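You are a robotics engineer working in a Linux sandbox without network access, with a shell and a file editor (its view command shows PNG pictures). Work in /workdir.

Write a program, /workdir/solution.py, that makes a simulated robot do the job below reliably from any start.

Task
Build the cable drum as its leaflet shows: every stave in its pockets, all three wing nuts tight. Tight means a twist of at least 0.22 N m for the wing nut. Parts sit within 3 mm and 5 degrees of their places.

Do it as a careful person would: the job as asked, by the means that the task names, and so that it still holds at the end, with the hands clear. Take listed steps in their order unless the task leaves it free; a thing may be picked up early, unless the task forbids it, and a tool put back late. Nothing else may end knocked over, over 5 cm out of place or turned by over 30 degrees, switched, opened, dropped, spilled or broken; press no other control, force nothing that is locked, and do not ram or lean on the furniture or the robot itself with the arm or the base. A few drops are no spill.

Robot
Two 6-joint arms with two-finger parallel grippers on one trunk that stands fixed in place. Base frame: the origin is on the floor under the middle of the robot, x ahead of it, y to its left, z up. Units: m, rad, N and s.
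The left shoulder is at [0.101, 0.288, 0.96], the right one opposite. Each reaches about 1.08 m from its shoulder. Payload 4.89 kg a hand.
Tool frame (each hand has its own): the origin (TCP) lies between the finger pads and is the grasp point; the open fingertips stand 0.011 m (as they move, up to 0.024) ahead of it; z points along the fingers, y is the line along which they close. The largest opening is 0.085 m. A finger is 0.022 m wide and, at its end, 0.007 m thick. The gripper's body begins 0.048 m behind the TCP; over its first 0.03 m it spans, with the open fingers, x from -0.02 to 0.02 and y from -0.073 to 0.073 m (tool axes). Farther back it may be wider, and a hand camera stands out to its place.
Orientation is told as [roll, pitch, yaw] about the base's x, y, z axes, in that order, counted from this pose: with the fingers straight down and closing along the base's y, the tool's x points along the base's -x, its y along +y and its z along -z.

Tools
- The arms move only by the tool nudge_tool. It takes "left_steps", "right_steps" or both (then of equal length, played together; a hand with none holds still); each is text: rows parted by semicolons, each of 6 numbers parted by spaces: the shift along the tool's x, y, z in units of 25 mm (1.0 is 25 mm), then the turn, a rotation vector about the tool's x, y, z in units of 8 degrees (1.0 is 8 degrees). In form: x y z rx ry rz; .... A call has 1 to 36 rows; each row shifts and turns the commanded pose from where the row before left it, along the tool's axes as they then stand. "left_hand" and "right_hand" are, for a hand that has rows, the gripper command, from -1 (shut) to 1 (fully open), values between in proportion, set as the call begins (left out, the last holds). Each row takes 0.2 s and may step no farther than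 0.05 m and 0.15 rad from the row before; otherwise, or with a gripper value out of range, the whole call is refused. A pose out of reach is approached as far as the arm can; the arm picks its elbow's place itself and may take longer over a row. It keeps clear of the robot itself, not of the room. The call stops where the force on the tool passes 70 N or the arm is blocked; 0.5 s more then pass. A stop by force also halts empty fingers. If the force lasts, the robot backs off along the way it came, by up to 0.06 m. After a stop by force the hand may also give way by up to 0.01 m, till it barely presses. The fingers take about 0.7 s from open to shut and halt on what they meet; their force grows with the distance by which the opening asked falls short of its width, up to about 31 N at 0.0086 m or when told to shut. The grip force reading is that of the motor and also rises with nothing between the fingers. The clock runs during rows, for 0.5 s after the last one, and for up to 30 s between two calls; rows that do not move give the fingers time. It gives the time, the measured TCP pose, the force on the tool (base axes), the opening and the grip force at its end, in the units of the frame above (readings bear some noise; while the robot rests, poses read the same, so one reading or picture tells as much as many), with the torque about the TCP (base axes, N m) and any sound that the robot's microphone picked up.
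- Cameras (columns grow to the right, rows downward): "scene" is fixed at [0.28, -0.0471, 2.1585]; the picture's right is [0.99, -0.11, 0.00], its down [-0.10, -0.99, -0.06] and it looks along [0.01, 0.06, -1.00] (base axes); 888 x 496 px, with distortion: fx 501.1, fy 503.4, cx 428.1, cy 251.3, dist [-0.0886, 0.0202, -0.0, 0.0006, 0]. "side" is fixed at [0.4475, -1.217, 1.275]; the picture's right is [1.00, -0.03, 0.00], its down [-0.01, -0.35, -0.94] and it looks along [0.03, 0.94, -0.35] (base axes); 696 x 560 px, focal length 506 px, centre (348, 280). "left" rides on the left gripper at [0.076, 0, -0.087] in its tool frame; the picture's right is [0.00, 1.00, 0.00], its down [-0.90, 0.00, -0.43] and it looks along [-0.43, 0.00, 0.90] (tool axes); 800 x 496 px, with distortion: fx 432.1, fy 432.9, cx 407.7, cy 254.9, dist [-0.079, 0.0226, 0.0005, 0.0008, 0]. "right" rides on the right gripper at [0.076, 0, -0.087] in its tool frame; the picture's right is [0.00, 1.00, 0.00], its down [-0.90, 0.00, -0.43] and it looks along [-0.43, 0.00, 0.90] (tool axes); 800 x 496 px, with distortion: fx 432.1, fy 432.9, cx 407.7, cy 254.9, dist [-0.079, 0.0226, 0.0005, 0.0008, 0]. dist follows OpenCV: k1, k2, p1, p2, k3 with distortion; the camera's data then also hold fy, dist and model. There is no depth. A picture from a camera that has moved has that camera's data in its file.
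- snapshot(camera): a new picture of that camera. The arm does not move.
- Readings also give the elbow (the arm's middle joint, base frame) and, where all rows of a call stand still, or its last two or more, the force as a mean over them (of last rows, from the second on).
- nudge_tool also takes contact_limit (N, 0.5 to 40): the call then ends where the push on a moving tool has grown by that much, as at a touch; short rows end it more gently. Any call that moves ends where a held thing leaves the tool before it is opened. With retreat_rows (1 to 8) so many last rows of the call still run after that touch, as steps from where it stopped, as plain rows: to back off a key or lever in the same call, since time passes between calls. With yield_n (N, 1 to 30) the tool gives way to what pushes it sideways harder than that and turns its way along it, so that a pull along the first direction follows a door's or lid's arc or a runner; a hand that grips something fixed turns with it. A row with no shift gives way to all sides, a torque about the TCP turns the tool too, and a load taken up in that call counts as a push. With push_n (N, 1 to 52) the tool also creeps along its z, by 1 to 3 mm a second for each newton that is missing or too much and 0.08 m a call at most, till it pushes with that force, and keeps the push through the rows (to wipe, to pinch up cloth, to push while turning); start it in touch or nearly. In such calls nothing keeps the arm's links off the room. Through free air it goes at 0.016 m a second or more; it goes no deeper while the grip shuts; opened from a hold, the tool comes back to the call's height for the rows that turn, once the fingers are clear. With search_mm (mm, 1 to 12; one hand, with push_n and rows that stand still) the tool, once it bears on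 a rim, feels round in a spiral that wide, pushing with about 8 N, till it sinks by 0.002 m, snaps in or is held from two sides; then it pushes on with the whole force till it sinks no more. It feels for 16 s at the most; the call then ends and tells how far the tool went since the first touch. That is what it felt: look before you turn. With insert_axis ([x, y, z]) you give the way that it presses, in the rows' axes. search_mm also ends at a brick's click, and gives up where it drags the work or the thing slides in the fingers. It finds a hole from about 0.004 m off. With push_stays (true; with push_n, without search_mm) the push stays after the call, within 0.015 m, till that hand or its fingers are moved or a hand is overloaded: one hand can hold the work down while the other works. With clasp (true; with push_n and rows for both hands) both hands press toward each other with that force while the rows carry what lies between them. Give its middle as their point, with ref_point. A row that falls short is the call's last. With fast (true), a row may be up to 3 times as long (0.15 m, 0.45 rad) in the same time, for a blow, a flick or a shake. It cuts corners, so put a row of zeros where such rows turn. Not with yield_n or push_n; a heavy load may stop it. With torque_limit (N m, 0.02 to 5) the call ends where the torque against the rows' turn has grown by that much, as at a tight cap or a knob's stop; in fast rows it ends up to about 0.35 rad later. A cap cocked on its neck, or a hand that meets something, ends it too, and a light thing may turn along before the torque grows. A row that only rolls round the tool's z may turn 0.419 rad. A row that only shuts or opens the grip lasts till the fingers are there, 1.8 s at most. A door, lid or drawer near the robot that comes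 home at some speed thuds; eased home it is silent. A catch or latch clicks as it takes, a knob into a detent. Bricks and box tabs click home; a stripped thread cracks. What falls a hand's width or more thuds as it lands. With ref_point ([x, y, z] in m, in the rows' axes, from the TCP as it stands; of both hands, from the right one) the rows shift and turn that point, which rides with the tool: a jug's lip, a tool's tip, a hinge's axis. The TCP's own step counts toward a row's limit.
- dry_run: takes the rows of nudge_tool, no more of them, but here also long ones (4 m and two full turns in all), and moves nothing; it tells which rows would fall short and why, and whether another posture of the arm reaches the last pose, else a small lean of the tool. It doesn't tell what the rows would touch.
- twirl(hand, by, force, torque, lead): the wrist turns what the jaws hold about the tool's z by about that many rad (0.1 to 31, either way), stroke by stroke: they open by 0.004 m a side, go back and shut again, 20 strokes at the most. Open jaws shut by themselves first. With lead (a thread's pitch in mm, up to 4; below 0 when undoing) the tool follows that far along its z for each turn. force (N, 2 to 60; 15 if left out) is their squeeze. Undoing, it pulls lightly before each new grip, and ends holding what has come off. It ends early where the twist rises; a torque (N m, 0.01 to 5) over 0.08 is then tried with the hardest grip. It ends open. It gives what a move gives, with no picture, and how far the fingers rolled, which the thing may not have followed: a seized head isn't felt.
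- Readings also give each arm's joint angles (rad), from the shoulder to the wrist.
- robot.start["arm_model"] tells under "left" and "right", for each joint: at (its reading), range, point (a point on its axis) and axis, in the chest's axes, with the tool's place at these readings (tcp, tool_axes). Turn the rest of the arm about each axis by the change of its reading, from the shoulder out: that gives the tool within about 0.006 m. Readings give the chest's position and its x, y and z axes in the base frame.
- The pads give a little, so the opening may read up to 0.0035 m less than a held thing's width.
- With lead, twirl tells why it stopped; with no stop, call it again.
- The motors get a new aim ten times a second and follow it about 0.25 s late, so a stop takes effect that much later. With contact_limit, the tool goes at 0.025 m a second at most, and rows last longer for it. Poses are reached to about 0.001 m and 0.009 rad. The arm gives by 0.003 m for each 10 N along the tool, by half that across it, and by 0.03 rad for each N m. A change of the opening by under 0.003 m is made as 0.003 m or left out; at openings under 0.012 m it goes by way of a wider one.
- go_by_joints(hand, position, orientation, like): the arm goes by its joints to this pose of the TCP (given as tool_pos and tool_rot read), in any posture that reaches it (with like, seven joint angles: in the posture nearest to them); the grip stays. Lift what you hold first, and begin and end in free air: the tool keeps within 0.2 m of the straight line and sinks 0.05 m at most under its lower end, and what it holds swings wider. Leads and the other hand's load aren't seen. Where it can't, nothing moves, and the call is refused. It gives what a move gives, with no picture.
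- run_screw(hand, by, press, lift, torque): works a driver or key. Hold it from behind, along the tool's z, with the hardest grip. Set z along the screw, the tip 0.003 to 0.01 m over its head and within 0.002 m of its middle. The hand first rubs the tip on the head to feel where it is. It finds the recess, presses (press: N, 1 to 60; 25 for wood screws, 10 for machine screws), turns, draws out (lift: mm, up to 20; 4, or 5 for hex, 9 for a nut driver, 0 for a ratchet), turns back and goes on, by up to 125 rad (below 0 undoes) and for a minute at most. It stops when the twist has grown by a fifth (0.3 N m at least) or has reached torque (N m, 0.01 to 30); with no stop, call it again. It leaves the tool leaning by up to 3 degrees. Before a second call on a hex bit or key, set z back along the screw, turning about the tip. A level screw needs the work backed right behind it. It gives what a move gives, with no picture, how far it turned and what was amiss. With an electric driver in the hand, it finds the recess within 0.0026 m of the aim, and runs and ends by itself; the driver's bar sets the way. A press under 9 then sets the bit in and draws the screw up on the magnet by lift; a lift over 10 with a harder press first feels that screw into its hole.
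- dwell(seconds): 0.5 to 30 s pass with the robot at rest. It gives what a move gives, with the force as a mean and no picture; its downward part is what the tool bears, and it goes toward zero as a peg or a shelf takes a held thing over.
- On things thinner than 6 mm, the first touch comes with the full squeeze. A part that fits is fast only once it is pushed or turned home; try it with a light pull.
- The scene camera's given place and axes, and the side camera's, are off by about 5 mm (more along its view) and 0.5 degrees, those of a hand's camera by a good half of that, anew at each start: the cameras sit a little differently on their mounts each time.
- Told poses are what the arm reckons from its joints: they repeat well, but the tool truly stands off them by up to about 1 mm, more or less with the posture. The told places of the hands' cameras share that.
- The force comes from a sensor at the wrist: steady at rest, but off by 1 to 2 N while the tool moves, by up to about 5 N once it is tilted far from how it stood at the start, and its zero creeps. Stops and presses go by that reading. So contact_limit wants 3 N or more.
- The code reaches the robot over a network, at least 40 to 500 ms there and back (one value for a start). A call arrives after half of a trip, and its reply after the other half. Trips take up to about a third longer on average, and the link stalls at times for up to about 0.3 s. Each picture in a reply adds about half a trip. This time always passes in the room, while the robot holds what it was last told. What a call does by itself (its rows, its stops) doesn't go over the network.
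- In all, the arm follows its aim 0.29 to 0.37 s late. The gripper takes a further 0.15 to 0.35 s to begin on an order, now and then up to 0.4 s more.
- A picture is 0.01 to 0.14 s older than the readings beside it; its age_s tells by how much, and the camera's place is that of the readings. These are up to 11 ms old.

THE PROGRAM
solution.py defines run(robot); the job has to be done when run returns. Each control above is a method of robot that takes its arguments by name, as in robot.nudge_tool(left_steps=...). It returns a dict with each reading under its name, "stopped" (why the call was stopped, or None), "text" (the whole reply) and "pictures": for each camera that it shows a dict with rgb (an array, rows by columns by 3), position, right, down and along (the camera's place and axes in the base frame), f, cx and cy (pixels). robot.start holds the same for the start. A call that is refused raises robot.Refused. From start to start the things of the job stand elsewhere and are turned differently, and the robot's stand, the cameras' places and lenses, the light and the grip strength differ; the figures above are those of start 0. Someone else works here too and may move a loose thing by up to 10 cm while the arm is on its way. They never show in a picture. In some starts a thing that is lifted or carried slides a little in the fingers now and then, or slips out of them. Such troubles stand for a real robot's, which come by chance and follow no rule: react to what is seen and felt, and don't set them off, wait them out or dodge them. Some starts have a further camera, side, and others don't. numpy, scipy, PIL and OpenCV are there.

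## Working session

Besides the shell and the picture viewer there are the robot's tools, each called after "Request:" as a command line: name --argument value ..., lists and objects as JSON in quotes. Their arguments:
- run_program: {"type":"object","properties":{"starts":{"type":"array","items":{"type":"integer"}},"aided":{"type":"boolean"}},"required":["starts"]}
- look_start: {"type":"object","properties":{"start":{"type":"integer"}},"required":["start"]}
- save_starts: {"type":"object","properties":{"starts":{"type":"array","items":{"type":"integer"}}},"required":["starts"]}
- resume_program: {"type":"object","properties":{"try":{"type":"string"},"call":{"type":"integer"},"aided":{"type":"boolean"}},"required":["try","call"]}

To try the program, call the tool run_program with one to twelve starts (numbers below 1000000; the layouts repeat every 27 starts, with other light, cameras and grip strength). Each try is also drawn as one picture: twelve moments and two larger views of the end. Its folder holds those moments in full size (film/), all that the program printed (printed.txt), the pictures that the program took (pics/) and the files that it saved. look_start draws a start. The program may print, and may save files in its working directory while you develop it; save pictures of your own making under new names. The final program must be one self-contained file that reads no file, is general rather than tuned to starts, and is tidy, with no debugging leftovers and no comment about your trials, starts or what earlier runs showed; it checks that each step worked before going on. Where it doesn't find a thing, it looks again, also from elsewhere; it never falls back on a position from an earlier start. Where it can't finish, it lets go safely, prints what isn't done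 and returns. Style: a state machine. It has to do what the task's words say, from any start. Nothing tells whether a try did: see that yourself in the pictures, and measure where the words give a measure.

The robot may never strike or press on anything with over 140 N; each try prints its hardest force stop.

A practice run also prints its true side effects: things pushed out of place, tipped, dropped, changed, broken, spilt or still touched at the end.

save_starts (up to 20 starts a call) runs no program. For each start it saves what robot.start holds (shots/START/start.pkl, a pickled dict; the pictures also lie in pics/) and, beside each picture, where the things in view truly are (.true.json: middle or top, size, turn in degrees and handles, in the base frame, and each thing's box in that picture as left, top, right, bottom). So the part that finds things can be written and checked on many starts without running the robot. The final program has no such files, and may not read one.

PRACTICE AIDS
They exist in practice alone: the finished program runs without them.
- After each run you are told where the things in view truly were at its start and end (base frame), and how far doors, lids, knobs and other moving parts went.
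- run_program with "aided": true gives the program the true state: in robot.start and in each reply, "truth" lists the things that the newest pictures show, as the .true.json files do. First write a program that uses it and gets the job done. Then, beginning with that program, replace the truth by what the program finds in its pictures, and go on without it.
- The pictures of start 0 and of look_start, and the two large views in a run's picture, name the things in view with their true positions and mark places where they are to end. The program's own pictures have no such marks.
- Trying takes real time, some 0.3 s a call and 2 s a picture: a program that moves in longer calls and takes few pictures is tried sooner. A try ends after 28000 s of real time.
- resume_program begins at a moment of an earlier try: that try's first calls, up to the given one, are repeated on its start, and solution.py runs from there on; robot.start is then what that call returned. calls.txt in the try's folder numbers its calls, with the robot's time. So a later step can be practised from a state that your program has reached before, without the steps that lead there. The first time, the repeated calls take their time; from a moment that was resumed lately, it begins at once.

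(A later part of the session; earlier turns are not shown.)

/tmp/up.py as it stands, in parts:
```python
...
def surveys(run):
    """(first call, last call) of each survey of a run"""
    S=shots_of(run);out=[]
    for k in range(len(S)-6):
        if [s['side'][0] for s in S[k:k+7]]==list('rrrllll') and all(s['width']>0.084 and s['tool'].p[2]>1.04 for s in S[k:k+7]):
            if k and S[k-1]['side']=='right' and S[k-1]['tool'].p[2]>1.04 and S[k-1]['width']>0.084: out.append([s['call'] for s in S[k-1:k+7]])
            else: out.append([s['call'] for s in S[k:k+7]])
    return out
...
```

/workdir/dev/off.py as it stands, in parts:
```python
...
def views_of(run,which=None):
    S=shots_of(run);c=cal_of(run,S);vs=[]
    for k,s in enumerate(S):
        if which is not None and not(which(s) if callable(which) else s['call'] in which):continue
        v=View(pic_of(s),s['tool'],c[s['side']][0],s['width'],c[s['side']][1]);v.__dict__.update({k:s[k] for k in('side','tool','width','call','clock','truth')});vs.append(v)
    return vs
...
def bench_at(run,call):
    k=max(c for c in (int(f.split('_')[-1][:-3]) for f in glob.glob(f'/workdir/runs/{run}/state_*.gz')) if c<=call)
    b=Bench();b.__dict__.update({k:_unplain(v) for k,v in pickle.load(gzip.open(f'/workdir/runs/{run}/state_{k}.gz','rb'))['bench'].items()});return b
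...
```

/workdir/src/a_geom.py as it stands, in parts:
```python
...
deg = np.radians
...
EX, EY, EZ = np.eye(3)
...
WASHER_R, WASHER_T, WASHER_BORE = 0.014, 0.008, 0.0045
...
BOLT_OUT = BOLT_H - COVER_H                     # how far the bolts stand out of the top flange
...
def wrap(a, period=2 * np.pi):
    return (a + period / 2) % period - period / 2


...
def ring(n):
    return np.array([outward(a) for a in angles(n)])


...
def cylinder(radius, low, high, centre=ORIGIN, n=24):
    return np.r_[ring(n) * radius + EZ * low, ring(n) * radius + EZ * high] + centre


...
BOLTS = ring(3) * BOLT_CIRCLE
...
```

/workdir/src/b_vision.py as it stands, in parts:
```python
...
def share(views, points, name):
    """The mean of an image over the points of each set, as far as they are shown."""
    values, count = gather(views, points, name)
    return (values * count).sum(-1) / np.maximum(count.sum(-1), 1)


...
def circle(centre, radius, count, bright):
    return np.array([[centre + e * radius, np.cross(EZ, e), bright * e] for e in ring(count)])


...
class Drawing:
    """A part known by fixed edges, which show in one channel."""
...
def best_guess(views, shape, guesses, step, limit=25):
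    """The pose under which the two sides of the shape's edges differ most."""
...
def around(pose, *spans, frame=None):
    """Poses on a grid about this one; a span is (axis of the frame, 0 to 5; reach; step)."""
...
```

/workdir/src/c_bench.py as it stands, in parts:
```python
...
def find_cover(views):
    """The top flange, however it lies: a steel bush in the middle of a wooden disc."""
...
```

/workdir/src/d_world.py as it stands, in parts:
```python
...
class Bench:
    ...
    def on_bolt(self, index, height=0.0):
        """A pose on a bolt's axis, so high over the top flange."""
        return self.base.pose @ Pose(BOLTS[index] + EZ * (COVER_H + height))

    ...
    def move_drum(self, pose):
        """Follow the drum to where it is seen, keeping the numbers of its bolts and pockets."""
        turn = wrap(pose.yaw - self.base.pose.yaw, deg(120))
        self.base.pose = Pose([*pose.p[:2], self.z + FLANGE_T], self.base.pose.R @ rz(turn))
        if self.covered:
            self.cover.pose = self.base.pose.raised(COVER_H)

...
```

```bash
cd /workdir && cat src/g_job.py
```

```text
# ---------------------------------------------------------------- the job
class State(Enum):
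    SURVEY = auto()
    CHOOSE = auto()
    MOVE_BASE = auto()
    SIGHT_BOLTS = auto()
    PICK = auto()
    STAGE = auto()
    SET_STAVE = auto()
    SET_COVER = auto()
    SET_WASHER = auto()
    START_NUT = auto()
    RUN_NUT = auto()
    TIGHTEN_NUT = auto()
    INSPECT = auto()
    RECOVER = auto()
    LEAVE = auto()
    REPORT = auto()
    END = auto()


BUILDS = {"stave": State.SET_STAVE, "cover": State.SET_COVER, "washer": State.SET_WASHER, "nut": State.START_NUT}
PARK = {side: Pose(flip @ (0.48, -0.42, 1.06), DOWN) for side, flip in MIRROR.items()}
# Where the hands look from, round by round: x, y, z, then heading and tilt in degrees.
ROUNDS = [{"right": [(0.68, -0.14, 1.08, 0, 0), (0.8, -0.2, 1.08, 0, 8), (0.68, -0.4, 1.08, 0, 0)],
           "left": [(0.68, 0.4, 1.08, 0, 0), (0.86, 0.36, 1.08, 0, 8), (0.82, 0.12, 1.08, 0, 15), (0.68, 0.12, 1.08, 0, 0)]},
          {"right": [(0.74, -0.46, 1.06, 20, 5), (0.86, -0.3, 1.06, 20, 15), (0.8, -0.06, 1.06, 10, 18), (0.64, -0.24, 1.06, 0, 0)],
           "left": [(0.74, 0.46, 1.06, -20, 5), (0.92, 0.3, 1.06, 0, 22), (0.76, 0.02, 1.06, -10, 10), (0.62, 0.24, 1.06, 0, 0)]},
          {"right": [(0.94, -0.36, 1.02, 150, -20), (0.9, -0.08, 1.02, 150, -20)],
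           "left": [(0.96, 0.42, 1.02, -150, -20), (0.88, 0.26, 1.02, -150, -22), (0.86, 0.06, 1.02, -150, -22)]}]
SNUG, TIGHT = 0.15, 0.3         # N m; the task asks for 0.22
LAST_ROLL = ROLL_LIMIT - 0.15
PATIENCE, TROUBLE_COST = 130, 10    # steps without progress, and how many of them a trouble counts for


class Job:
    def __init__(self, robot):
        readings = dict(robot.start)
        self.arms = {side: Arm(robot, side, readings) for side in MIRROR}
        self.bench = Bench()
        self.transfer = None
        self.surveys = self.progress = self.effort = 0
        self.done = False

    def step(self, state):
        """Run one state and give the next."""
        try:
            following = getattr(self, state.name.lower())()
        except Exception as trouble:
            print(f"{state.name}: {trouble}")
            self.effort += TROUBLE_COST
            following = State.REPORT if state is State.LEAVE else State.RECOVER
        self.effort += 1
        if self.bench.progress > self.progress:
            self.progress, self.effort, self.bench.failed_grasps = self.bench.progress, 0, []
        given_up = self.effort > PATIENCE and state in (State.RECOVER, State.CHOOSE)
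        return State.LEAVE if given_up else following

    # ------------------------------------------------------------ shared actions
    def travel(self, arm, goal, opening=None):
        hang = 0.0
        if arm.load:
            corners = arm.load.held(np.concatenate(PIECES[arm.load.kind]))
            hang = -min((corners @ pose.R[2]).min() for pose in [arm.pose] + arm.line(arm.pose, goal, 1))
        arm.travel(goal, self.bench.height_for(hang) if self.bench.base else PARK[arm.side].p[2], opening)

    def park(self, arm):
        if apart(arm.pose.p, PARK[arm.side].p) > 0.06:
            self.travel(arm, PARK[arm.side])

    def use(self, side):
        """This arm, with the other one out of its way."""
        for arm in self.arms.values():
            if arm.side != side:
                self.park(arm)
        return self.arms[side]

    def use_nearest(self, point):
        return self.use(min(MIRROR, key=lambda side: apart(self.arms[side].pose.p, point)))

    def look_from(self, vantages):
        views = []
        for side in vantages:
            arm, shots = self.use(side), []
            for x, y, z, yaw, tilt in vantages[side]:
                self.travel(arm, drawn_in(side, Pose((x, y, z), facing(deg(yaw), deg(tilt)))), OPEN)
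                shots.append(arm.shoot())
            if arm.mount is None:
                arm.calibrate([shot[0] for shot in shots])
            views += map(arm.view, shots)
        return views

    def look_at_drum(self, arm):
        self.travel(arm, Pose(self.bench.base.middle + EX * 0.01, DOWN).at_height(self.bench.height_for()), OPEN)
        return arm.look()

    def feel_bench(self):
        """Touch the mat with the fingertips to learn its height."""
        side = sides_by_distance(self.bench.rack.middle)[0]
        terrain = Terrain(self.bench)
        for spot in terrain.find_spots(side, self.bench.base.middle, 0.01):
            tool = Pose(spot + EZ * fingertip(0.02), DOWN)
            if terrain.admits(side, tool, 0.02, MARGINS[0]):
                arm = self.use(side)
                self.travel(arm, tool.raised(0.02), 0.02)
                touched = arm.feel(tool.raised(-0.01), 4, 0.002)
                z = arm.pose.p[2] - fingertip(arm.reading("width"))
                arm.move(hover(side, arm.pose))
                if touched and abs(z - spot[2]) < 0.006:
                    self.bench.z, self.bench.z_felt = z, True
                    return
        raise Trouble("the bench top could not be felt")

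    def set_down(self, arm, goal):
        """Put the load on the bench and see that it stays so."""
        self.travel(arm, hover(arm.side, arm.aim(goal)))
        arm.check_load(arm.look())
        arm.move(drawn_in(arm.side, arm.aim(goal).raised(0.015)), step=0.015)
        arm.feel(arm.aim(goal).raised(-0.008), 5)
        part = Part(arm.load.kind, Pose([*arm.carried.p[:2], goal.p[2]], goal.R))
        if part.kind == "cover":
            self.bench.cover = part
        else:
            self.bench.loose.append(part)
        arm.move(arm.pose.raised(0.0005))
        arm.let_go()
        part.pose = self.bench.refit(part, arm.look())

    def feel_round(self, arm, goal, entry, force, spacing):
        """Lower the load toward its place again and again, keeping near where it sank most; yields how high it stops."""
        shifts, best, lowest = [ORIGIN, *ring(6) * spacing, *ring(12) * 2 * spacing], ORIGIN, np.inf
        for _ in range(14):
            shift = shifts.pop(np.argmin(apart(shifts, best) + 0.1 * apart(shifts, ORIGIN)))
            height = arm.touch_down(goal.moved(shift), entry, force)
            yield height
            if height < lowest - 0.0006:
                best, lowest = shift, height

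    def seat(self, arm, goal, entry, force, spacing):
        """Lower the load into its place. Where it stops early, it may also have slid in the fingers."""
        for _ in range(3):
            for height in self.feel_round(arm, goal, entry, force, spacing):
                if height < 0.0035:
                    return
                believed = arm.carried
                arm.check_load(arm.look())
                if np.linalg.norm(arm.carried.p - believed.p) > 0.002:
                    break
            else:
                break
        raise Trouble(f"the {arm.load.kind} does not go into its place")

    def over_bolt(self, arm, index, spins):
        """Hold the load over a bolt in the first of these turns that the wrist allows; gives the load's pose on the top flange."""
        bench = self.bench
        over = bench.on_bolt(index, BOLT_OUT + 0.03)
        spin = next((a for a in spins if reachable(arm.side, arm.aim(over.spun(a)))), None)
        if spin is None:
            raise Trouble("the bolt is out of reach")
        self.travel(arm, arm.aim(over.spun(spin)))
        view = arm.look()
        arm.check_load(view)
        return bench.find_bolt(index, view.behind(solids_of([Part(arm.load.kind, arm.carried)]), 1)).spun(spin)

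    def come_round_nut(self, index, turn, opening, tips_at):
        """Bring the fingers round the nut on a bolt, turned so to its wings, with their tips at the height that tips_at gives."""
        above = Pose(self.bench.on_bolt(index, BUSH_H + 0.025 + HOVER).p, DOWN)
        arm = self.use_nearest(above.p)
        if np.linalg.norm(arm.pose.p - above.p) > 0.012:
            self.travel(arm, above, NUT_SPAN + 0.01)
        nut = self.bench.find_nut(index, arm.look())
        tools = [Pose(nut.p, facing(nut.yaw + turn + a)).at_height(tips_at(nut) + fingertip(opening - 0.01)) for a in angles(2)]
        tool = min(tools, key=lambda t: abs(posture(arm.side, t).roll + LAST_ROLL - np.pi / 2))
        arm.move(tool.at_height(arm.pose.p[2]), opening)
        arm.lower(tool)
        return arm, tool

    # ------------------------------------------------------------ states
    def survey(self):
        """Look all over the bench, from more places as long as a part is missing."""
        bench, views, first = self.bench, [], self.surveys % 2
        self.surveys += 1
        for vantages in (ROUNDS[first], ROUNDS[1 - first], ROUNDS[2]):
            views += self.look_from(vantages)
            bench.update(views)
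            if not bench.z_felt:
                self.feel_bench()
                bench.update(views)
            if bench.cover_in_the_way or all(bench.missing(kind) <= 0 for kind in ("stave", "washer", "nut")):
                break
        return State.CHOOSE

    def choose(self):
        """The next step in the leaflet's order."""
        bench = self.bench
        if bench.cover_in_the_way:
            side, cover, grasp, _ = self.plan_cover()
            self.transfer = Transfer(side, cover, grasp, resting_place(bench, side, cover, grasp))
            return State.PICK
        if not bench.covered:
            site = building_site(bench)
            self.transfer = plan_clearing(bench, bench.base.middle if site is None else site)
            if self.transfer:
                return State.PICK
            if site is not None:
                return State.MOVE_BASE
            if len(bench.filled) < len(POCKETS):
                return self.fetch("stave")
            self.transfer = self.plan_cover()
            return State.SIGHT_BOLTS
        if len(bench.washered) < len(BOLTS):
            return self.fetch("washer")
        if bench.nutted - bench.snug:
            return State.RUN_NUT
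        if len(bench.nutted) < len(BOLTS):
            return self.fetch("nut")
        return State.TIGHTEN_NUT if bench.snug - bench.tight else State.INSPECT

    def plan_cover(self):
        transfer = plan_pick(self.bench, [self.bench.cover], self.arms)
        if transfer is None:
            self.bench.failed_grasps = []
            raise Trouble("no hand can get at the top flange")
        return transfer

    def fetch(self, kind):
        """Plan to pick a part of this kind, or first to bring one to where it can be picked. Staves out of the rack go first."""
        bench = self.bench
        parts = sorted(bench.spare(kind), key=lambda p: min(distance_from(side, p.middle) for side in MIRROR))
        for group in ([p for p in parts if not bench.racked(p)], [p for p in parts if bench.racked(p)]):
            self.transfer = plan_pick(bench, group, self.arms) or next(filter(None, (plan_staging(bench, p) for p in group)), None)
            if self.transfer:
                return State.PICK
        bench.failed_grasps = []
        raise Trouble(f"no {kind} is in sight and in reach")

    def move_base(self):
        """Drag the base by one of its bolts."""
        bench = self.bench
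        site = building_site(bench)
        side, handle, R = plan_drag(bench, site)
        arm = self.use(side)
        self.travel(arm, drawn_in(side, Pose(bench.base.pose(handle), R).raised(0.07)), 0.034)
        bench.refit_base([arm.look()])
        arm.lower(Pose(bench.base.pose(handle), R))
        arm.grip(0)
        if not arm.holds(2 * BOLT_R):
            raise Trouble("the fingers missed the bolt")
        path = drag_path(bench.base.pose, handle, site)
        arm.play([Pose(pose(handle), R).at_height(arm.pose.p[2]) for pose in path[1:] + path[-1:]])
        if not arm.holds(2 * BOLT_R):
            raise Trouble("the base flange did not follow")
        arm.grip(0.034)
        arm.move(arm.pose.raised(0.09))
        views = [arm.look()]
        bench.base.pose = best_guess(views, BASE, around(path[-1], (0, 0.021, 0.003), (1, 0.021, 0.003), (5, deg(16), deg(2))), 0.003, 60)
        bench.refit_base(views)
        return State.CHOOSE

    def sight_bolts(self):
        """The top flange will hide the bolts from the hand that carries it, so that hand looks at them first."""
        self.bench.refit_bolts([self.look_at_drum(self.use(self.transfer.side))])
        return State.PICK

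    def pick(self):
        """Look at the part from just above, close on it and lift it clear."""
        bench, (side, part, grasp, goal) = self.bench, self.transfer
        arm, expected = self.use(side), part.pose
        bench.failed_grasps.append(grasp.tool)
        self.travel(arm, hover(side, grasp.tool), grasp.opening)
        part.pose = bench.refit(part, arm.look())
        if np.linalg.norm(part.pose.p - expected.p) > 0.006 or part.pose.angle_to(expected) > deg(12):
            return State.CHOOSE
        tool = part.pose @ expected.inv() @ grasp.tool
        arm.lower(tool)
        arm.grip(0)
        if not arm.holds(grasp.width, grasp.slack):
            raise Trouble(f"the fingers missed the {part.kind}")
        bench.failed_grasps.pop()
        bench.loose = [other for other in bench.loose if other is not part]
        held = tool.inv() @ part.pose
        held.p[::2] = (arm.pose.inv() @ part.pose).p[::2]       # across the pads the fingers have centred it
        arm.take_over(part.kind, held)
        arm.rise()
        return State.STAGE if goal else BUILDS[part.kind]

    def stage(self):
        self.set_down(self.arms[self.transfer.side], self.transfer.goal)
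        return State.CHOOSE

    def set_stave(self):
        """The camera looks from the side of the ring that is still open. The full ring is checked by a survey."""
        bench, arm = self.bench, self.arms[self.transfer.side]
        index = bench.next_pocket()

        def cost(flip):
            tool = arm.aim(bench.pocket(index).spun(flip))
            return abs(posture(arm.side, tool).roll) > ROLL_LIMIT - 0.1, tool.R[:, 0] @ bench.pocket(index).R[:, 0] < 0

        flip = min(angles(2), key=cost)
        self.travel(arm, drawn_in(arm.side, arm.aim(bench.pocket(index).spun(flip).at_height(bench.height_for(STAVE_L / 2)))))
        view = arm.look()
        arm.check_load(view)
        bench.refit_base([view], [Part("stave", arm.carried)])
        goal = bench.pocket(index).spun(flip)
        arm.move(arm.aim(goal.raised(0.013)), step=0.03)
        self.seat(arm, goal, 0.013, 8, 0.0015)
        bench.filled.add(index)
        arm.let_go(0.01)
        return State.CHOOSE if len(bench.filled) < len(POCKETS) else State.SURVEY

    def set_cover(self):
        bench, arm = self.bench, self.arms[self.transfer.side]
        goal = min((bench.base.pose.spun(a).raised(COVER_H) for a in angles(3)), key=arm.carried.angle_to)
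        entry = BOLT_OUT + FLANGE_T + 0.004
        self.travel(arm, arm.aim(goal.raised(entry + 0.012)))
        arm.check_load(arm.look())
        self.seat(arm, goal, entry, 10, 0.0016)
        bench.covered = True
        bench.move_drum(bench.base.pose)
        arm.let_go(0.016)
        bench.refit_drum(self.look_at_drum(arm))
        return State.CHOOSE

    def set_washer(self):
        """The fingers close along the rim, clear of the bush."""
        bench, arm = self.bench, self.arms[self.transfer.side]
        index = min(set(range(len(BOLTS))) - bench.washered)
        inward = heading(-BOLTS[index]) - arm.load.held.inv().yaw
        self.seat(arm, self.over_bolt(arm, index, inward + deg([0, 25, -25, 50, -50])), BOLT_OUT + 0.003, 5, 0.0015)
        bench.washered.add(index)
        arm.let_go(0.01)
        return State.CHOOSE

    def start_nut(self):
        """Feel for where the nut sinks onto the bolt's tip, and give it its first turn."""
        bench, arm = self.bench, self.arms[self.transfer.side]
        index = min(set(range(len(BOLTS))) - bench.nutted)
        spins = sorted(angles(48), key=lambda a: abs(posture(arm.side, arm.aim(bench.on_bolt(index).spun(a))).roll + LAST_ROLL - 0.05))
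        on_tip = self.over_bolt(arm, index, spins).raised(BOLT_OUT)
        if arm.load.held.lean > deg(7):
            raise Trouble("the nut sits askew in the fingers")
        beside = arm.touch_down(on_tip.moved(on_tip.R[:, 0] * 0.0035), 0.003, 4)
        if abs(beside) > 0.0025 or not any(height < beside - 0.0016 for height in self.feel_round(arm, on_tip, 0.003, 4, 0.0011)):
            raise Trouble("the nut does not sink onto the bolt")
        nut = Pose(arm.carried.p, on_tip.R).raised(-0.0006)
        arm.move(arm.aim(nut))
        first = arm.roll
        way = [arm.aim(nut.spun(-a).raised(-a * PITCH / (2 * np.pi))) for a in np.arange(0.135, LAST_ROLL - first, 0.135)]
        if arm.play(way, torque_limit=0.25):
            arm.move(arm.aim(nut))
            if not arm.feel(arm.pose.raised(0.01), 6):
                raise Trouble("the nut jams on the bolt")
        bench.nutted.add(index)
        arm.let_go(0.01)
        return State.CHOOSE

    def run_nut(self):
        """Half turns by the wing tips, with the fingertips just over the bush, until the nut bears."""
        bench, opening = self.bench, NUT_SPAN + 0.01
        index = min(bench.nutted - bench.snug)
        arm, tool = self.come_round_nut(index, np.pi / 2, opening, lambda nut: bench.on_bolt(index, BUSH_H + 0.0035).p[2])
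        for _ in range(16):
            bears = arm.turn(LAST_ROLL - arm.roll, 0, torque_limit=SNUG)
            if not arm.holds(NUT_SPAN):
                raise Trouble("the fingers slipped off the wings")
            if bears:
                break
            arm.turn(-np.pi, opening)
            arm.settle(Pose(tool.p, facing(arm.pose.yaw + np.pi)), 0.0006)
        arm.let_go(0.01)
        nut = bench.find_nut(index, arm.look())
        down = nut.p[2] < bench.on_bolt(index, WASHER_T + 0.003).p[2]
        if bears and down:
            bench.snug.add(index)
        elif not bears and not down:
            print("The nut has not caught the thread.")
            bench.nutted.remove(index)
            bench.loose.append(Part("nut", nut))
        return State.CHOOSE

    def tighten_nut(self):
        """The last twist is given with the pads flat on the wings, just over the hub."""
        bench = self.bench
        index = min(bench.snug - bench.tight)
        seat = bench.on_bolt(index, WASHER_T).p[2]
        arm, _ = self.come_round_nut(index, 0, 0.018, lambda nut: max(nut.p[2], seat) + 0.0125)
        arm.grip(0)
        if not arm.holds(WING_T):
            raise Trouble("the fingers missed the wings")
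        idle, tight = arm.twist, False
        arm.turn(LAST_ROLL - 0.15 - arm.roll, step=0.14, torque_limit=TIGHT - 0.03)
        while not tight and arm.roll < LAST_ROLL and arm.holds(WING_T + 0.002, 0.006):
            arm.turn(0.12)
            tight = arm.twist - idle > TIGHT
        arm.let_go(0.014)
        if tight and bench.find_nut(index, arm.look()).p[2] > seat + 0.003:
            raise Trouble("the nut is tight before it is down")
        if tight:
            bench.tight.add(index)
        return State.CHOOSE

    def inspect(self):
        """A last look: the top flange lies on the drum, and every bolt has its washer and its nut."""
        bench = self.bench
        view = self.look_at_drum(self.use_nearest(bench.base.middle))
        bench.refit_drum(view)
        bench.update_bolts([view])
        self.done = len(bench.washered & bench.tight) == len(BOLTS)
        return State.LEAVE if self.done else State.SURVEY

    def recover(self):
        """Put down what a hand still holds and get clear; then everything is looked at anew."""
        for arm in self.arms.values():
            if arm.load and arm.reading("width") > 0.003:
                part = Part(arm.load.kind, arm.carried)
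                arm.take_over(part.kind, arm.pose.inv() @ part.pose)
                self.set_down(arm, resting_place(self.bench, arm.side, part, Grasp(arm.pose, arm.load.width, arm.load.width + 0.012)))
            elif arm.load or arm.reading("finger_force") > 5:
                arm.let_go(0.008)
            elif self.bench.base and arm.pose.p[2] < self.bench.height_for() - 0.01:
                arm.rise()
        return State.SURVEY

    def leave(self):
        """Take both hands away; what one still holds is lowered until it bears."""
        for arm in self.arms.values():
            if arm.load:
                arm.load = None
                arm.feel(arm.pose.at_height(self.bench.z), 5, 0.005)
                arm.let_go()
            self.park(arm)
        return State.REPORT

    def report(self):
        bench = self.bench
        print("The drum is built." if self.done else
              f"Not done: {9 - len(bench.filled)} staves, {1 - bench.covered} top flange, {3 - len(bench.washered)} washers "
              f"and {3 - len(bench.nutted)} nuts are not in place; {3 - len(bench.tight)} nuts are not tight.")
        return State.END


def run(robot):
    job, state = Job(robot), State.SURVEY
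    while state is not State.END:
        state = job.step(state)
```

```bash
cd /workdir && cat dev/harness.py dev/cfg.py dev/build.py dev/sub.py dev/off.py dev/x_drops.py dev/calls.py; cat /tmp/up.py; ls runs
```

```text
# ======== development harness
import pickle as _pk, os as _os, time as _time, json as _json, sys as _sys, traceback as _tb
np.set_printoptions(precision=4, suppress=True, linewidth=200)
def show(p): return (p.p*1000).round(1),np.degrees(Rotation.from_matrix(p.R).as_euler('xyz')).round(1)
class Logged:
    def __init__(s, robot):
        s._r=robot; s.start=robot.start; s.n=0; s.last=robot.start; s.Refused=robot.Refused; s.pics=0
        s.f=open('log.pkl','wb'); _pk.dump(('start',{},{k:v for k,v in robot.start.items() if k!='pictures'}),s.f); s.f.flush()
    def __getattr__(s, name):
        def f(**k):
            r=getattr(s._r,name)(**k); s.n+=1
            q=dict(r); q['pictures']={c:{a:b for a,b in p.items() if a!='rgb'} for c,p in (r.get('pictures') or {}).items()}
            _pk.dump((name,k,q),s.f); s.f.flush(); s.last=r
            return r
        return f
def tell(a,tag=''):
    r=a.readings;h=a.side
    print(tag,(a.pose.p*1000).round(1),r[h+'_tool_rot'],'F',r[h+'_contact_force'],'T',r[h+'_wrist_torque'],'w',r[h+'_width'],r[h+'_finger_force'],'t',r['clock'],str(r['stopped'])[:60])
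_DBG=None
def dbg(*a): print(*a,file=_DBG or _sys.stdout,flush=True)
def _plain(x):
    if isinstance(x,Pose): return ('#pose',x.p,x.R)
    if isinstance(x,Part): return ('#part',x.kind,_plain(x.pose))
    if isinstance(x,list): return [_plain(v) for v in x]
    return x
def _unplain(x):
    if isinstance(x,tuple) and x[0]=='#pose': return Pose(x[1],x[2])
    if isinstance(x,tuple) and x[0]=='#part': return Part(x[1],_unplain(x[2]))
    if isinstance(x,list): return [_unplain(v) for v in x]
    return x
def save_job(job,state,name):
    import gzip
    d=dict(state=state.name,bench={k:_plain(v) for k,v in job.bench.__dict__.items()},arms={h:(_plain(a.mount),a.balance) for h,a in job.arms.items()},
           readings={k:v for k,v in job.arms['left'].readings.items() if k!='pictures'},job={k:v for k,v in job.__dict__.items() if isinstance(v,(int,bool))})
    _pk.dump(d,gzip.open(name,'wb',1))
def load_job(job,name):
    import gzip
    d=_pk.load(gzip.open(name,'rb'))
    job.bench.__dict__.update({k:_unplain(v) for k,v in d['bench'].items()});job.__dict__.update(d['job'])
    job.bench.cover_home=job.bench.cover_home or Pose((0.81,-0.355,0.782))
    for h,(m,b) in d['arms'].items(): job.arms[h].mount,job.arms[h].balance=_unplain(m),b
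    job.arms['left'].readings.update(d['readings'])
    return State[d['state']]
def _wrap(owner,name,after):
    f=getattr(owner,name) if owner else globals()[name]
    def g(*a,**k):
        r=f(*a,**k);after(r,*a,**k);return r
    if owner: setattr(owner,name,g)
    else: globals()[name]=g
def instrument(robot):
    n=lambda:f'[{robot.n}]'
    _wrap(None,'track',lambda r,views,shape,pose,*a,**k:_sys._getframe(2).f_code.co_name!='<genexpr>' and dbg('    ',n(),'track',_sys._getframe(2).f_code.co_name,'d',((r.pose.p-pose.p)*1000).round(1),'ang %.1f'%np.degrees(r.pose.angle_to(pose)),'sup %.2f'%r.support,r.count))
    _wrap(Arm,'check_load',lambda r,a,v:dbg('    ',n(),'held',*show(a.load.held)))
    _wrap(Arm,'feel',lambda r,a,g,*x:dbg('    ',n(),'feel',r,'off',((a.pose.p-g.p)*1000).round(1),'F',a.reading('contact_force'),'w',a.reading('width'),'load',(a.carried.p*1000).round(1) if a.load else ''))
    _wrap(Arm,'turn',lambda r,a,ang,*x,**k:dbg('    ',n(),'turn %.2f'%ang,r,'roll %.2f twist %.2f'%(a.roll,a.twist),'F',a.reading('contact_force'),'w',a.reading('width'),(a.pose.p*1000).round(1)) if ang>0 else None)
    _wrap(Bench,'move_drum',lambda r,b,p:dbg('    ',n(),'drum',*show(b.base.pose)))
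    _wrap(Bench,'refit',lambda r,b,p,v:dbg('    ',n(),'refit',p.kind,'moved',((r.p-p.pose.p)*1000).round(1),'to',*show(r)))
    _wrap(Bench,'find_nut',lambda r,b,i,v:dbg('    ',n(),'nut on bolt',((r.p-b.on_bolt(i,WASHER_T).p)*1000).round(1),show(r)[1]))
    _wrap(Bench,'find_bolt',lambda r,b,i,v:dbg('    ',n(),'tip',((r.p-b.on_bolt(i).p)*1000).round(1)))
    _wrap(Bench,'update',lambda r,b,v:dbg('    ',n(),'UPDATE',len(v),'z %.1f'%(b.z*1000),*[f"\n        {p.kind} {show(Pose(p.middle,p.pose.R))[0]} {show(p.pose)[1]}" for p in [b.base,b.cover,b.rack]+b.loose if not b.racked(p)],'\n        staves',len(b.spare('stave')),b.filled,b.covered,b.washered,b.nutted,b.snug,b.tight))
def run(robot):
    global _DBG
    import io,contextlib
    _DBG=open('debug.txt','w')
    robot=Logged(robot);instrument(robot)
    job,state=Job(robot),State.SURVEY;job.robot=robot;job.troubles=0
    if robot.start.get('clock',1)>0.5: state=load_job(job,'/workdir/runs/'+RESUME[min(RESUME,key=lambda t:abs(t-robot.start['clock']))]);job.troubles=0;RESUMED(job)
    for st in State:
        if st is not State.END:
            def guard(f):
                def g():
                    try: return f()
                    except Trouble: job.troubles+=1;raise
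                    except Exception: job.troubles+=1;dbg(_tb.format_exc());print(_tb.format_exc()[-600:]);raise
                return g
            setattr(job,st.name.lower(),guard(getattr(job,st.name.lower())))
    t0=_time.time()
    while state is not State.END and not STOP(job,state):
        t=job.transfer
        if state in(State.CHOOSE,State.SURVEY): save_job(job,state,f'state_{robot.n}.gz')
        if state is not State.CHOOSE: dbg(f'[{robot.n}]',state.name,'t',job.arms['left'].readings['clock'],'real %d'%(_time.time()-t0),*((t.side,t.part.kind,*show(t.part.pose),'grasp',*show(t.grasp.tool),t.grasp.width,*(('goal',*show(t.goal)) if t.goal else ())) if state is State.PICK else ()))
        o=io.StringIO()
        with contextlib.redirect_stdout(o): state=job.step(state)
        if o.getvalue(): dbg('!!',f'[{robot.n}]',o.getvalue().strip());print(f'[{robot.n}]',o.getvalue().strip()[:700])
    print('t',job.arms['left'].readings['clock'],'real %d'%(_time.time()-t0))
def RESUMED(job): pass
RESUME={}
def STOP(job,state): return False
import sys,glob
s=''.join(open(f).read() for f in sorted(glob.glob('/workdir/src/*.py')))
if len(sys.argv)>1:
    s+=open('/workdir/dev/harness.py').read()
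    for f in sys.argv[1:]: s+='\n'+open(f).read()
open('/workdir/solution.py','w').write(s)
compile(s,'solution.py','exec');print(len(s.splitlines()),'lines')
def sub(f,a,b):
    s=open('/workdir/src/'+f).read();assert s.count(a)==1,(f,a,s.count(a));open('/workdir/src/'+f,'w').write(s.replace(a,b))
import pickle,glob,json,time,sys,os
for _f in sorted(glob.glob('/workdir/src/*.py')): exec(compile(open(_f).read(),_f,'exec'))
np.set_printoptions(precision=4,suppress=True,linewidth=200)
def toolpose(l,h): return Pose(l[h+'_tool_pos'],Rotation.from_euler('xyz',l[h+'_tool_rot']).as_matrix()@DOWN)
_M={}
def startinfo(s,h):
    if (s,h) not in _M:
        d=pickle.load(open(f'/workdir/shots/{s}/start.pkl','rb'));_M[s,h]=find_mount([d['pictures'][h]]),find_balance([d['pictures'][h]])
    return _M[s,h]
def old(f,h,s=0):
    d=pickle.load(open('/workdir/runs/'+f+'.pkl','rb'));m,c=startinfo(s,h);v=View(d['pic'],toolpose(d['last'],h),m,d['last'][h+'_width'],c);v.width=d['last'][h+'_width'];return v
def show(p): return (p.p*1000).round(2),np.degrees(Rotation.from_matrix(p.R).as_euler('xyz')).round(2)
def overlay(v,items,crop=None,sc=2,ch=None,label=None):
    im=np.clip(v.rgb,0,255).astype(np.uint8)[:,:,::-1].copy();im=(255*(im/255.)**0.75).astype(np.uint8)
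    if ch: x=v.images[ch];im=np.dstack([np.clip(x*255 if ch.startswith('is_') else x*2.5+100,0,255).astype(np.uint8)]*3)
    im[v.shown==0,2]=np.minimum(im[v.shown==0,2].astype(int)+25,255)
    im=cv2.resize(im,None,fx=sc,fy=sc,interpolation=cv2.INTER_CUBIC if sc>=1 else cv2.INTER_AREA)
    for shape,pose in items:
        e=shape.edges(v,pose)
        if len(e):
          for q in v.project(pose(e[:,0])): cv2.circle(im,tuple(np.round(((q+.5)*sc-.5)*8).astype(int)),8,(255,0,255),-1,shift=3)
    if crop is not None: x0,y0,x1,y1=[max(0,int(c*sc)) for c in crop];im=im[y0:y1,x0:x1].copy()
    if label is not None: cv2.putText(im,str(label),(3,14),0,0.5,(0,255,255),1)
    return im
def grid(ims,cols,name='a'):
    H=max(i.shape[0] for i in ims);W=max(i.shape[1] for i in ims)
    ims=[cv2.copyMakeBorder(i,0,H-i.shape[0],0,W-i.shape[1],0) for i in ims]
    while len(ims)%cols:ims.append(ims[0]*0)
    cv2.imwrite(f'/workdir/v/{name}.png',np.vstack([np.hstack(ims[k:k+cols]) for k in range(0,len(ims),cols)]))
def readlog(run):
    out=[];f=open(f'/workdir/runs/{run}/log.pkl','rb')
    while True:
        try: out.append(pickle.load(f))
        except Exception: return out
def shots_of(run):
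    log=readlog(run);rd=dict(log[0][2]);files=sorted(glob.glob(f'/workdir/runs/{run}/pics/*.png'),key=lambda f:int(os.path.basename(f).split('_')[0]))
    files=[f for f in files if not os.path.basename(f).startswith('000')];out=[]
    for i,(n,a,r) in enumerate(log[1:]):
        if n=='snapshot':
            if len(out)>=len(files):break
            h=a['camera'];out.append(dict(side=h,pic=dict(r['pictures'][h]),file=files[len(out)],tool=toolpose(rd,h),width=rd[h+'_width'],call=i+1,clock=rd['clock'],truth=r.get('truth')))
        elif n!='note': rd.update(r)
    return out
def pic_of(s): s['pic']['rgb']=cv2.imread(s['file'])[:,:,::-1];return s['pic']
def cal_of(run,S):
    f=f'/workdir/runs/{run}/cal.pkl'
    if os.path.exists(f): return {h:(Pose(*m),b) for h,(m,b) in pickle.load(open(f,'rb')).items()}
    c={}
    for h in('left','right'):
        ps=[pic_of(s) for s in [s for s in S if s['side']==h and s['width']>0.084][:3]]
        c[h]=(find_mount(ps),find_balance(ps)) if ps else startinfo(int(run.split('start')[1]),h)
    pickle.dump({h:((m.p,m.R),b) for h,(m,b) in c.items()},open(f,'wb'));return c
def views_of(run,which=None):
    S=shots_of(run);c=cal_of(run,S);vs=[]
    for k,s in enumerate(S):
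        if which is not None and not(which(s) if callable(which) else s['call'] in which):continue
        v=View(pic_of(s),s['tool'],c[s['side']][0],s['width'],c[s['side']][1]);v.__dict__.update({k:s[k] for k in('side','tool','width','call','clock','truth')});vs.append(v)
    return vs
def truth_of(s):
    T={}
    for f in glob.glob(f'/workdir/shots/{s%27}/pics/*.true.json'):
        d=json.load(open(f));d=d if isinstance(d,list) else d.get('things',d)
        for t in d: T[t['name'],tuple(t['centre'])]=t
    return list(T.values())
import gzip
_h=open('/workdir/dev/harness.py').read();exec(_h[_h.index('def _plain'):_h.index('def save_job')])
def bench_at(run,call):
    k=max(c for c in (int(f.split('_')[-1][:-3]) for f in glob.glob(f'/workdir/runs/{run}/state_*.gz')) if c<=call)
    b=Bench();b.__dict__.update({k:_unplain(v) for k,v in pickle.load(gzip.open(f'/workdir/runs/{run}/state_{k}.gz','rb'))['bench'].items()});return b
def true_of(v,name): return [t for t in v.truth or [] if name in t['name']]
RESUME={}
def STOP(job,state): return job.troubles>3 or job.done
_choose=Job.choose
def _toss(job,arm,target,rng):
    d=unit((target-arm.pose.p)*LEVEL)
    h=job.bench.height_for(arm.pose.p[2]-Part(arm.load.part.kind,arm.carried).corners[:,2].min())
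    R=arm.pose.R if arm.pose.lean<0.3 else DOWN
    job.travel(arm,drawn_in(arm.side,Pose([*(target-d*0.075)[:2],h],R)))
    w=arm.load.width;arm.load=None
    arm.play([drawn_in(arm.side,p) for p in arm.line(arm.pose,arm.pose.moved(d*0.16),0.04)],min(OPEN,w+0.03))
    dbg('toss',f'[{job.robot.n}]',target)
def choose(job):
    b=job.bench
    if not hasattr(job,'rng'): job.rng=np.random.default_rng(int(job.robot.start['left_tool_pos'][0]*1e4));job.k=int(job.rng.integers(2,7))
    if len(b.filled)<job.k: return _choose(job)
    rng=job.rng
    places=[b.rack.middle,b.cover.middle,b.base.middle,b.rack.middle]
    rng.shuffle(places)
    for kind,place in zip(('washer','nut','washer','nut'),places):
        try:
            t=plan_pick(b,b.spare(kind),job.arms) or next((t for t in (plan_staging(b,p) for p in b.spare(kind)) if t),None)
            if not t: continue
            target=place+rng.uniform(-0.06,0.06,3)*LEVEL
            if distance_from(t.side,target)>0.86: target=b.base.middle+rng.uniform(-0.08,0.08,3)*LEVEL
            _toss(job,job.take(t),target,rng)
        except Trouble as e:
            dbg('x',e)
            for a in job.arms.values(): a.load=None
    for _ in range(2):
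        try:
            t=plan_pick(b,b.spare('stave'),job.arms)
            f=rng.uniform(0.15,1.0);target=t.part.middle*(1-f)+b.pocket(int(rng.integers(9))).p*f
            _toss(job,job.take(t),target,rng)
        except Trouble as e:
            dbg('x',e)
            for a in job.arms.values(): a.load=None
    save_job(job,State.SURVEY,f'state_{job.robot.n}.gz');dbg('pics from',job.robot.n)
    for vantages in ROUNDS:
        for side in vantages:
            arm=job.use(side)
            for x,y,z,yaw,tilt in vantages[side]:
                job.travel(arm,drawn_in(side,Pose((x,y,z),facing(deg(yaw),deg(tilt)))),OPEN);arm.shoot()
    job.done=True
    return State.END
Job.choose=choose
import sys,pickle,numpy as np
def readlog(run):
    out=[];f=open(f'/workdir/runs/{run}/log.pkl','rb')
    while True:
        try: out.append(pickle.load(f))
        except Exception: return out
L=readlog(sys.argv[1]);rng=[]
for a in sys.argv[2:]:
    if a=='-t':continue
    p=a.split('-');rng+=range(int(p[0]),int(p[-1])+1)
for i in rng:
    if i>=len(L):break
    n,k,r=L[i]
    if n=='snapshot': print(i,'snap',k['camera']);continue
    h='left' if 'left_steps' in k or k.get('hand')=='left' else 'right'
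    rows=k.get(h+'_steps','').count(';')+1
    print(i,h[0],f'r{rows}',{a.replace(h+'_',''):round(b,2) if isinstance(b,float) else b for a,b in k.items() if 'steps' not in a},'t',r['clock'],(np.array(r[h+'_tool_pos'])*1000).round(1).tolist(),np.degrees(r[h+'_tool_rot']).round(1).tolist(),'F',r[h+'_contact_force'],'T',r[h+'_wrist_torque'],'w',r[h+'_width'],r[h+'_finger_force'],r['stopped'] or '',r.get('sound') or r.get('sounds') or '')
    if '-t' in sys.argv: print(r['text'])
exec(open('/tmp/sv.py').read())
import traceback
NAMES={'stave':'drum stave','washer':'thick washer','nut':'wing nut','cover':'bushed drum flange','base':'bolted drum flange'}
def judge(b,V,tag,t0):
    T={}
    for v in V:
        for t in v.truth or []: T[t['name'],tuple(np.round(t['centre'],2))]=t
    T=[t for t in T.values() if t['centre'][2]>0.7];out=[];used=set()
    for p in b.parts():
        if p.kind=='rack':continue
        c=[t for t in T if t['name']==NAMES[p.kind]]
        m=p.middle+p.pose.R[:,2]*{'base':0.051}.get(p.kind,0)
        if not c: out.append(f'{p.kind}?');continue
        t=min(c,key=lambda t:np.linalg.norm(t['centre']-m));e=(m-t['centre'])*1000;tilt=np.degrees(np.arccos(np.clip(p.pose.R[2,2],-1,1)))
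        dt=abs(tilt-t['tilt']) if p.kind=='nut' else abs(min(tilt,180-tilt)-min(t['tilt'],180-t['tilt']))
        dy=np.degrees(wrap(p.pose.yaw-deg(t['yaw']+90),deg(120))) if p.kind in('base','cover') else np.degrees(wrap(p.pose.yaw-deg(t['yaw']),np.pi)) if p.kind=='nut' else 0
        if np.linalg.norm(e)<15: used.add(id(t))
        if np.linalg.norm(e)>3.2 or dt>(12 if p.kind=='nut' else 4) or abs(dy)>(6 if p.kind=='nut' else 1.6): out.append(f"{p.kind} at {(m*1000).round()} err {e.round(1)} tilt {tilt:.0f}/{t['tilt']} yaw {dy:.0f}")
    out+=[f"MISSED {t['name']} {t['centre']} {t['tilt']}" for t in T if id(t) not in used and t['name'] in NAMES.values()]
    print(tag,'%.0fs'%(time.time()-t0),'filled',len(b.filled),'cov',b.covered,b.washered,b.nutted,[len(b.spare(k)) for k in('stave','washer','nut')],*['\n     '+o for o in out],flush=True)
def surveys(run):
    """(first call, last call) of each survey of a run"""
    S=shots_of(run);out=[]
    for k in range(len(S)-6):
        if [s['side'][0] for s in S[k:k+7]]==list('rrrllll') and all(s['width']>0.084 and s['tool'].p[2]>1.04 for s in S[k:k+7]):
            if k and S[k-1]['side']=='right' and S[k-1]['tool'].p[2]>1.04 and S[k-1]['width']>0.084: out.append([s['call'] for s in S[k-1:k+7]])
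            else: out.append([s['call'] for s in S[k:k+7]])
    return out
def test(run,calls,first):
    V=views_of(run,calls);b=Bench() if first else bench_at(run,calls[0])
    if not first: b.cover_home=b.cover.pose;b.fixtures=(b.clutter>0)&(PLAN.grown((PLAN.room(b.clutter>0)>0.035).astype(np.uint8),0.06)>0);print('   was',b.washered,b.nutted,b.covered,len(b.filled))
    t0=time.time()
    try: b.update(V);judge(b,V,f'{run}[{calls[0]}]',t0)
    except Trouble as e: print(run,calls[0],'TROUBLE',e)
    except Exception: print(run,calls[0]);traceback.print_exc()
    return b,V
if __name__=='__main__':
    for a in sys.argv[1:]:
        run,_,which=a.partition(':');S=surveys(run)
        for k,calls in enumerate(S):
            if which=='' or which=='later' and k or which.lstrip('-').isdigit() and k==int(which)%len(S): test(run,calls,k==0)
003_start0
004_start0
005_start0
005_start17
006_start0
007_start0
008_start0
009_start1
009_start10
009_start11
009_start12
009_start2
009_start3
009_start4
009_start5
009_start6
009_start7
009_start8
009_start9
010_start1
010_start2
010_start6
010_start9
011_start2
012_start10
012_start11
012_start12
012_start3
012_start4
012_start5
012_start7
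012_start8
013_start13
013_start14
013_start15
013_start16
013_start17
013_start18
013_start19
013_start20
013_truth.pkl
holds.pkl
```

```bash
cd /workdir && cat /tmp/sv.py; cat > /tmp/t1.py <<'EOF'
exec(open('/tmp/up.py').read().split("if __name__")[0])
for run in sorted(glob.glob('/workdir/runs/01[0-2]_start*')):
    run=os.path.basename(run)
    try: S=surveys(run)
    except Exception as e: print(run,e);continue
    print(run,[(c[0],bench_at(run,c[0]).covered,len(bench_at(run,c[0]).washered),len(bench_at(run,c[0]).nutted)) for c in S[1:]])
EOF
OMP_NUM_THREADS=1 python3 /tmp/t1.py
```

```text
exec(open('/workdir/dev/off.py').read())
import re
def final_views(s,which=None):
    run=f'013_start{s}';c=int(re.search(r'pics from (\d+)',open(f'/workdir/runs/{run}/debug.txt').read())[1])
    S=[x['call'] for x in shots_of(run) if x['call']>c]
    return views_of(run,[S[i] for i in which] if which is not None else S),bench_at(run,c)
010_start1 [(32, False, 0, 0), (57, False, 0, 0), (104, False, 0, 0)]
010_start2 [(168, False, 0, 0), (188, False, 0, 0), (206, False, 0, 0)]
010_start6 [(286, False, 0, 0), (306, False, 0, 0), (324, False, 0, 0)]
010_start9 [(156, False, 0, 0), (176, False, 0, 0), (194, False, 0, 0)]
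011_start2 [(269, True, 1, 0)]
012_start10 [(30, False, 0, 0), (257, True, 3, 0), (349, True, 3, 1), (367, True, 3, 1), (385, True, 3, 1)]
012_start11 [(82, False, 0, 0), (259, False, 0, 0), (446, True, 3, 1)]
012_start12 [(120, False, 0, 0), (249, False, 0, 0)]
012_start3 [(188, True, 0, 0), (206, True, 0, 0), (348, True, 3, 1), (366, True, 3, 1), (386, True, 3, 1)]
012_start4 [(120, False, 0, 0), (244, False, 0, 0)]
012_start5 [(184, False, 0, 0), (282, True, 0, 0), (305, True, 0, 0)]
012_start7 [(71, False, 0, 0), (108, False, 0, 0), (141, False, 0, 0), (182, False, 0, 0)]
012_start8 [(38, False, 0, 0), (312, True, 2, 0), (419, True, 3, 1), (437, True, 3, 1), (508, True, 3, 2)]
```

```bash
cd /workdir && cat > /tmp/t2.py <<'EOF'
exec(open('/tmp/up.py').read().split("if __name__")[0])
cases=[('011_start2',269),('012_start10',257),('012_start10',349),('012_start11',446),('012_start3',188),('012_start3',348),('012_start5',282),('012_start8',312),('012_start8',419),('012_start8',508)]
FITTINGS=Drawing("steel",[circle(b+EZ*WASHER_T,WASHER_R,24,-1) for b in BOLTS])
for run,c0 in cases:
    calls=[c for c in surveys(run) if c[0]==c0][0];V=views_of(run,calls);b=bench_at(run,c0)
    cover=find_cover(V)
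    t=[t for v in V for t in v.truth if t['name']=='bushed drum flange'][0]
    err=lambda p:('%.1f'%np.degrees(wrap(p.yaw-deg(t['yaw']+90),deg(120))),((p.p-t['centre'])*1000)[:2].round(1))
    turns=around(cover,(5,deg(60),deg(0.5)))
    pts=np.concatenate([np.r_[cylinder(0.0035,0,BOLT_OUT-0.003,bb,12),cylinder(0.013,0.001,WASHER_T,bb,12)] for bb in BOLTS])
    g=turns[share(V,[q(pts) for q in turns],'is_wood').argmin()]
    pts=np.concatenate([np.r_[cylinder(0.0035,0,BOLT_OUT-0.003,bb,12)] for bb in BOLTS])
    g1=turns[share(V,[q(pts) for q in turns],'is_wood').argmin()]
    g2=best_guess(V,FITTINGS,turns,0.001)
    print(run,c0,len(b.washered),len(b.nutted),'prev',err(b.base.pose),'now',err(cover),'new',err(g),err(g1),err(g2),'z %.1f lean %.3f'%(cover.p[2]*1000,cover.lean))
    b.move_drum(g)
    print('      grey',[round(float(share(V,b.on_bolt(i,WASHER_T)(ring(12)*0.0115),'is_grey')),2) for i in range(3)],'amber',[round(float(share(V,b.on_bolt(i,BOLT_OUT-0.0015)(ring(12)*0.006),'is_amber')),2) for i in range(3)],
       'warm',[round(float(share(V,b.on_bolt(i,BOLT_OUT-0.0015)(ring(12)*0.006),'is_warm')),2) for i in range(3)],'wood',[round(float(share(V,b.on_bolt(i,WASHER_T)(ring(12)*0.0115),'is_wood')),2) for i in range(3)],b.washered,b.nutted)
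EOF
OMP_NUM_THREADS=1 python3 /tmp/t2.py
```

```text
011_start2 269 1 0 prev ('-0.3', array([ 0.5, -0.2])) now ('0.3', array([-0.3, -0.9])) new ('-0.2', array([-0.3, -0.9])) ('-0.7', array([-0.3, -0.9])) ('-0.2', array([-0.3, -0.9])) z 853.8 lean 0.006
      grey [1.0, 0.0, 0.02] amber [0.0, 0.0, 0.0] warm [0.0, 0.76, 0.77] wood [0.0, 1.0, 0.98] {0} set()
012_start10 257 3 0 prev ('0.1', array([-0.5,  0.2])) now ('0.9', array([-0.4, -0.2])) new ('-0.1', array([-0.4, -0.2])) ('-4.6', array([-0.4, -0.2])) ('-0.1', array([-0.4, -0.2])) z 853.3 lean 0.007
      grey [1.0, 1.0, 1.0] amber [0.0, 0.0, 0.0] warm [0.0, 0.0, 0.0] wood [0.0, 0.0, 0.0] {0, 1, 2} set()
012_start10 349 3 1 prev ('-1.0', array([1.2, 0.3])) now ('-1.6', array([-0.8,  0.3])) new ('0.4', array([-0.8,  0.3])) ('-2.6', array([-0.8,  0.3])) ('-0.1', array([-0.8,  0.3])) z 853.0 lean 0.003
      grey [0.42, 1.0, 1.0] amber [0.82, 0.0, 0.0] warm [0.99, 0.05, 0.06] wood [0.32, 0.0, 0.0] {0, 1, 2} {0}
012_start11 446 3 1 prev ('0.0', array([1.1, 0.2])) now ('-2.2', array([0.4, 0.1])) new ('-0.7', array([0.4, 0.1])) ('-0.7', array([0.4, 0.1])) ('-0.7', array([0.4, 0.1])) z 852.9 lean 0.004
      grey [0.32, 1.0, 1.0] amber [0.84, 0.0, 0.0] warm [0.96, 0.02, 0.0] wood [0.36, 0.0, 0.0] {0, 1, 2} {0}
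012_start3 188 0 0 prev ('0.1', array([-0.3,  1.5])) now ('-1.0', array([-1.5, -0.3])) new ('-0.5', array([-1.5, -0.3])) ('-0.5', array([-1.5, -0.3])) ('11.0', array([-1.5, -0.3])) z 854.4 lean 0.006
      grey [0.07, 0.06, 0.07] amber [0.0, 0.0, 0.0] warm [0.75, 0.76, 0.73] wood [0.93, 0.94, 0.93] set() set()
012_start3 348 3 1 prev ('0.0', array([-2.8, -1.1])) now ('-3.1', array([-2.2, -1. ])) new ('-0.1', array([-2.2, -1. ])) ('-1.1', array([-2.2, -1. ])) ('-0.1', array([-2.2, -1. ])) z 854.3 lean 0.009
      grey [0.41, 1.0, 0.91] amber [0.88, 0.0, 0.0] warm [1.0, 0.01, 0.1] wood [0.34, 0.0, 0.09] {0, 1, 2} {0}
012_start5 282 0 0 prev ('-0.3', array([0.3, 1.1])) now ('-0.0', array([-0. ,  0.4])) new ('-0.5', array([-0. ,  0.4])) ('-0.5', array([-0. ,  0.4])) ('-10.5', array([-0. ,  0.4])) z 853.4 lean 0.005
      grey [0.03, 0.0, 0.03] amber [0.0, 0.0, 0.0] warm [0.74, 0.75, 0.7] wood [0.97, 1.0, 0.97] set() set()
012_start8 312 2 0 prev ('0.5', array([-0.1, -0.4])) now ('-0.1', array([ 0.1, -0.1])) new ('-0.1', array([ 0.1, -0.1])) ('-0.1', array([ 0.1, -0.1])) ('-0.1', array([ 0.1, -0.1])) z 853.0 lean 0.006
      grey [1.0, 1.0, 0.03] amber [0.0, 0.0, 0.0] warm [0.04, 0.0, 0.73] wood [0.0, 0.0, 0.97] {0, 1} set()
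012_start8 419 3 1 prev ('-1.0', array([ 3.2, -2.1])) now ('-0.5', array([ 0.7, -0.5])) new ('-1.0', array([ 0.7, -0.5])) ('-2.5', array([ 0.7, -0.5])) ('-1.0', array([ 0.7, -0.5])) z 853.2 lean 0.003
      grey [0.53, 1.0, 1.0] amber [0.82, 0.0, 0.0] warm [1.0, 0.13, 0.07] wood [0.22, 0.0, 0.0] {0, 1, 2} {0}
012_start8 508 3 2 prev ('9.0', array([ 2.5, -1.4])) now ('-5.1', array([-0.4,  0. ])) new ('-0.1', array([-0.4,  0. ])) ('-4.1', array([-0.4,  0. ])) ('-0.6', array([-0.4,  0. ])) z 853.0 lean 0.005
      grey [0.62, 0.49, 1.0] amber [0.96, 0.66, 0.0] warm [1.0, 1.0, 0.11] wood [0.16, 0.36, 0.0] {0, 1, 2} {0, 1}
```

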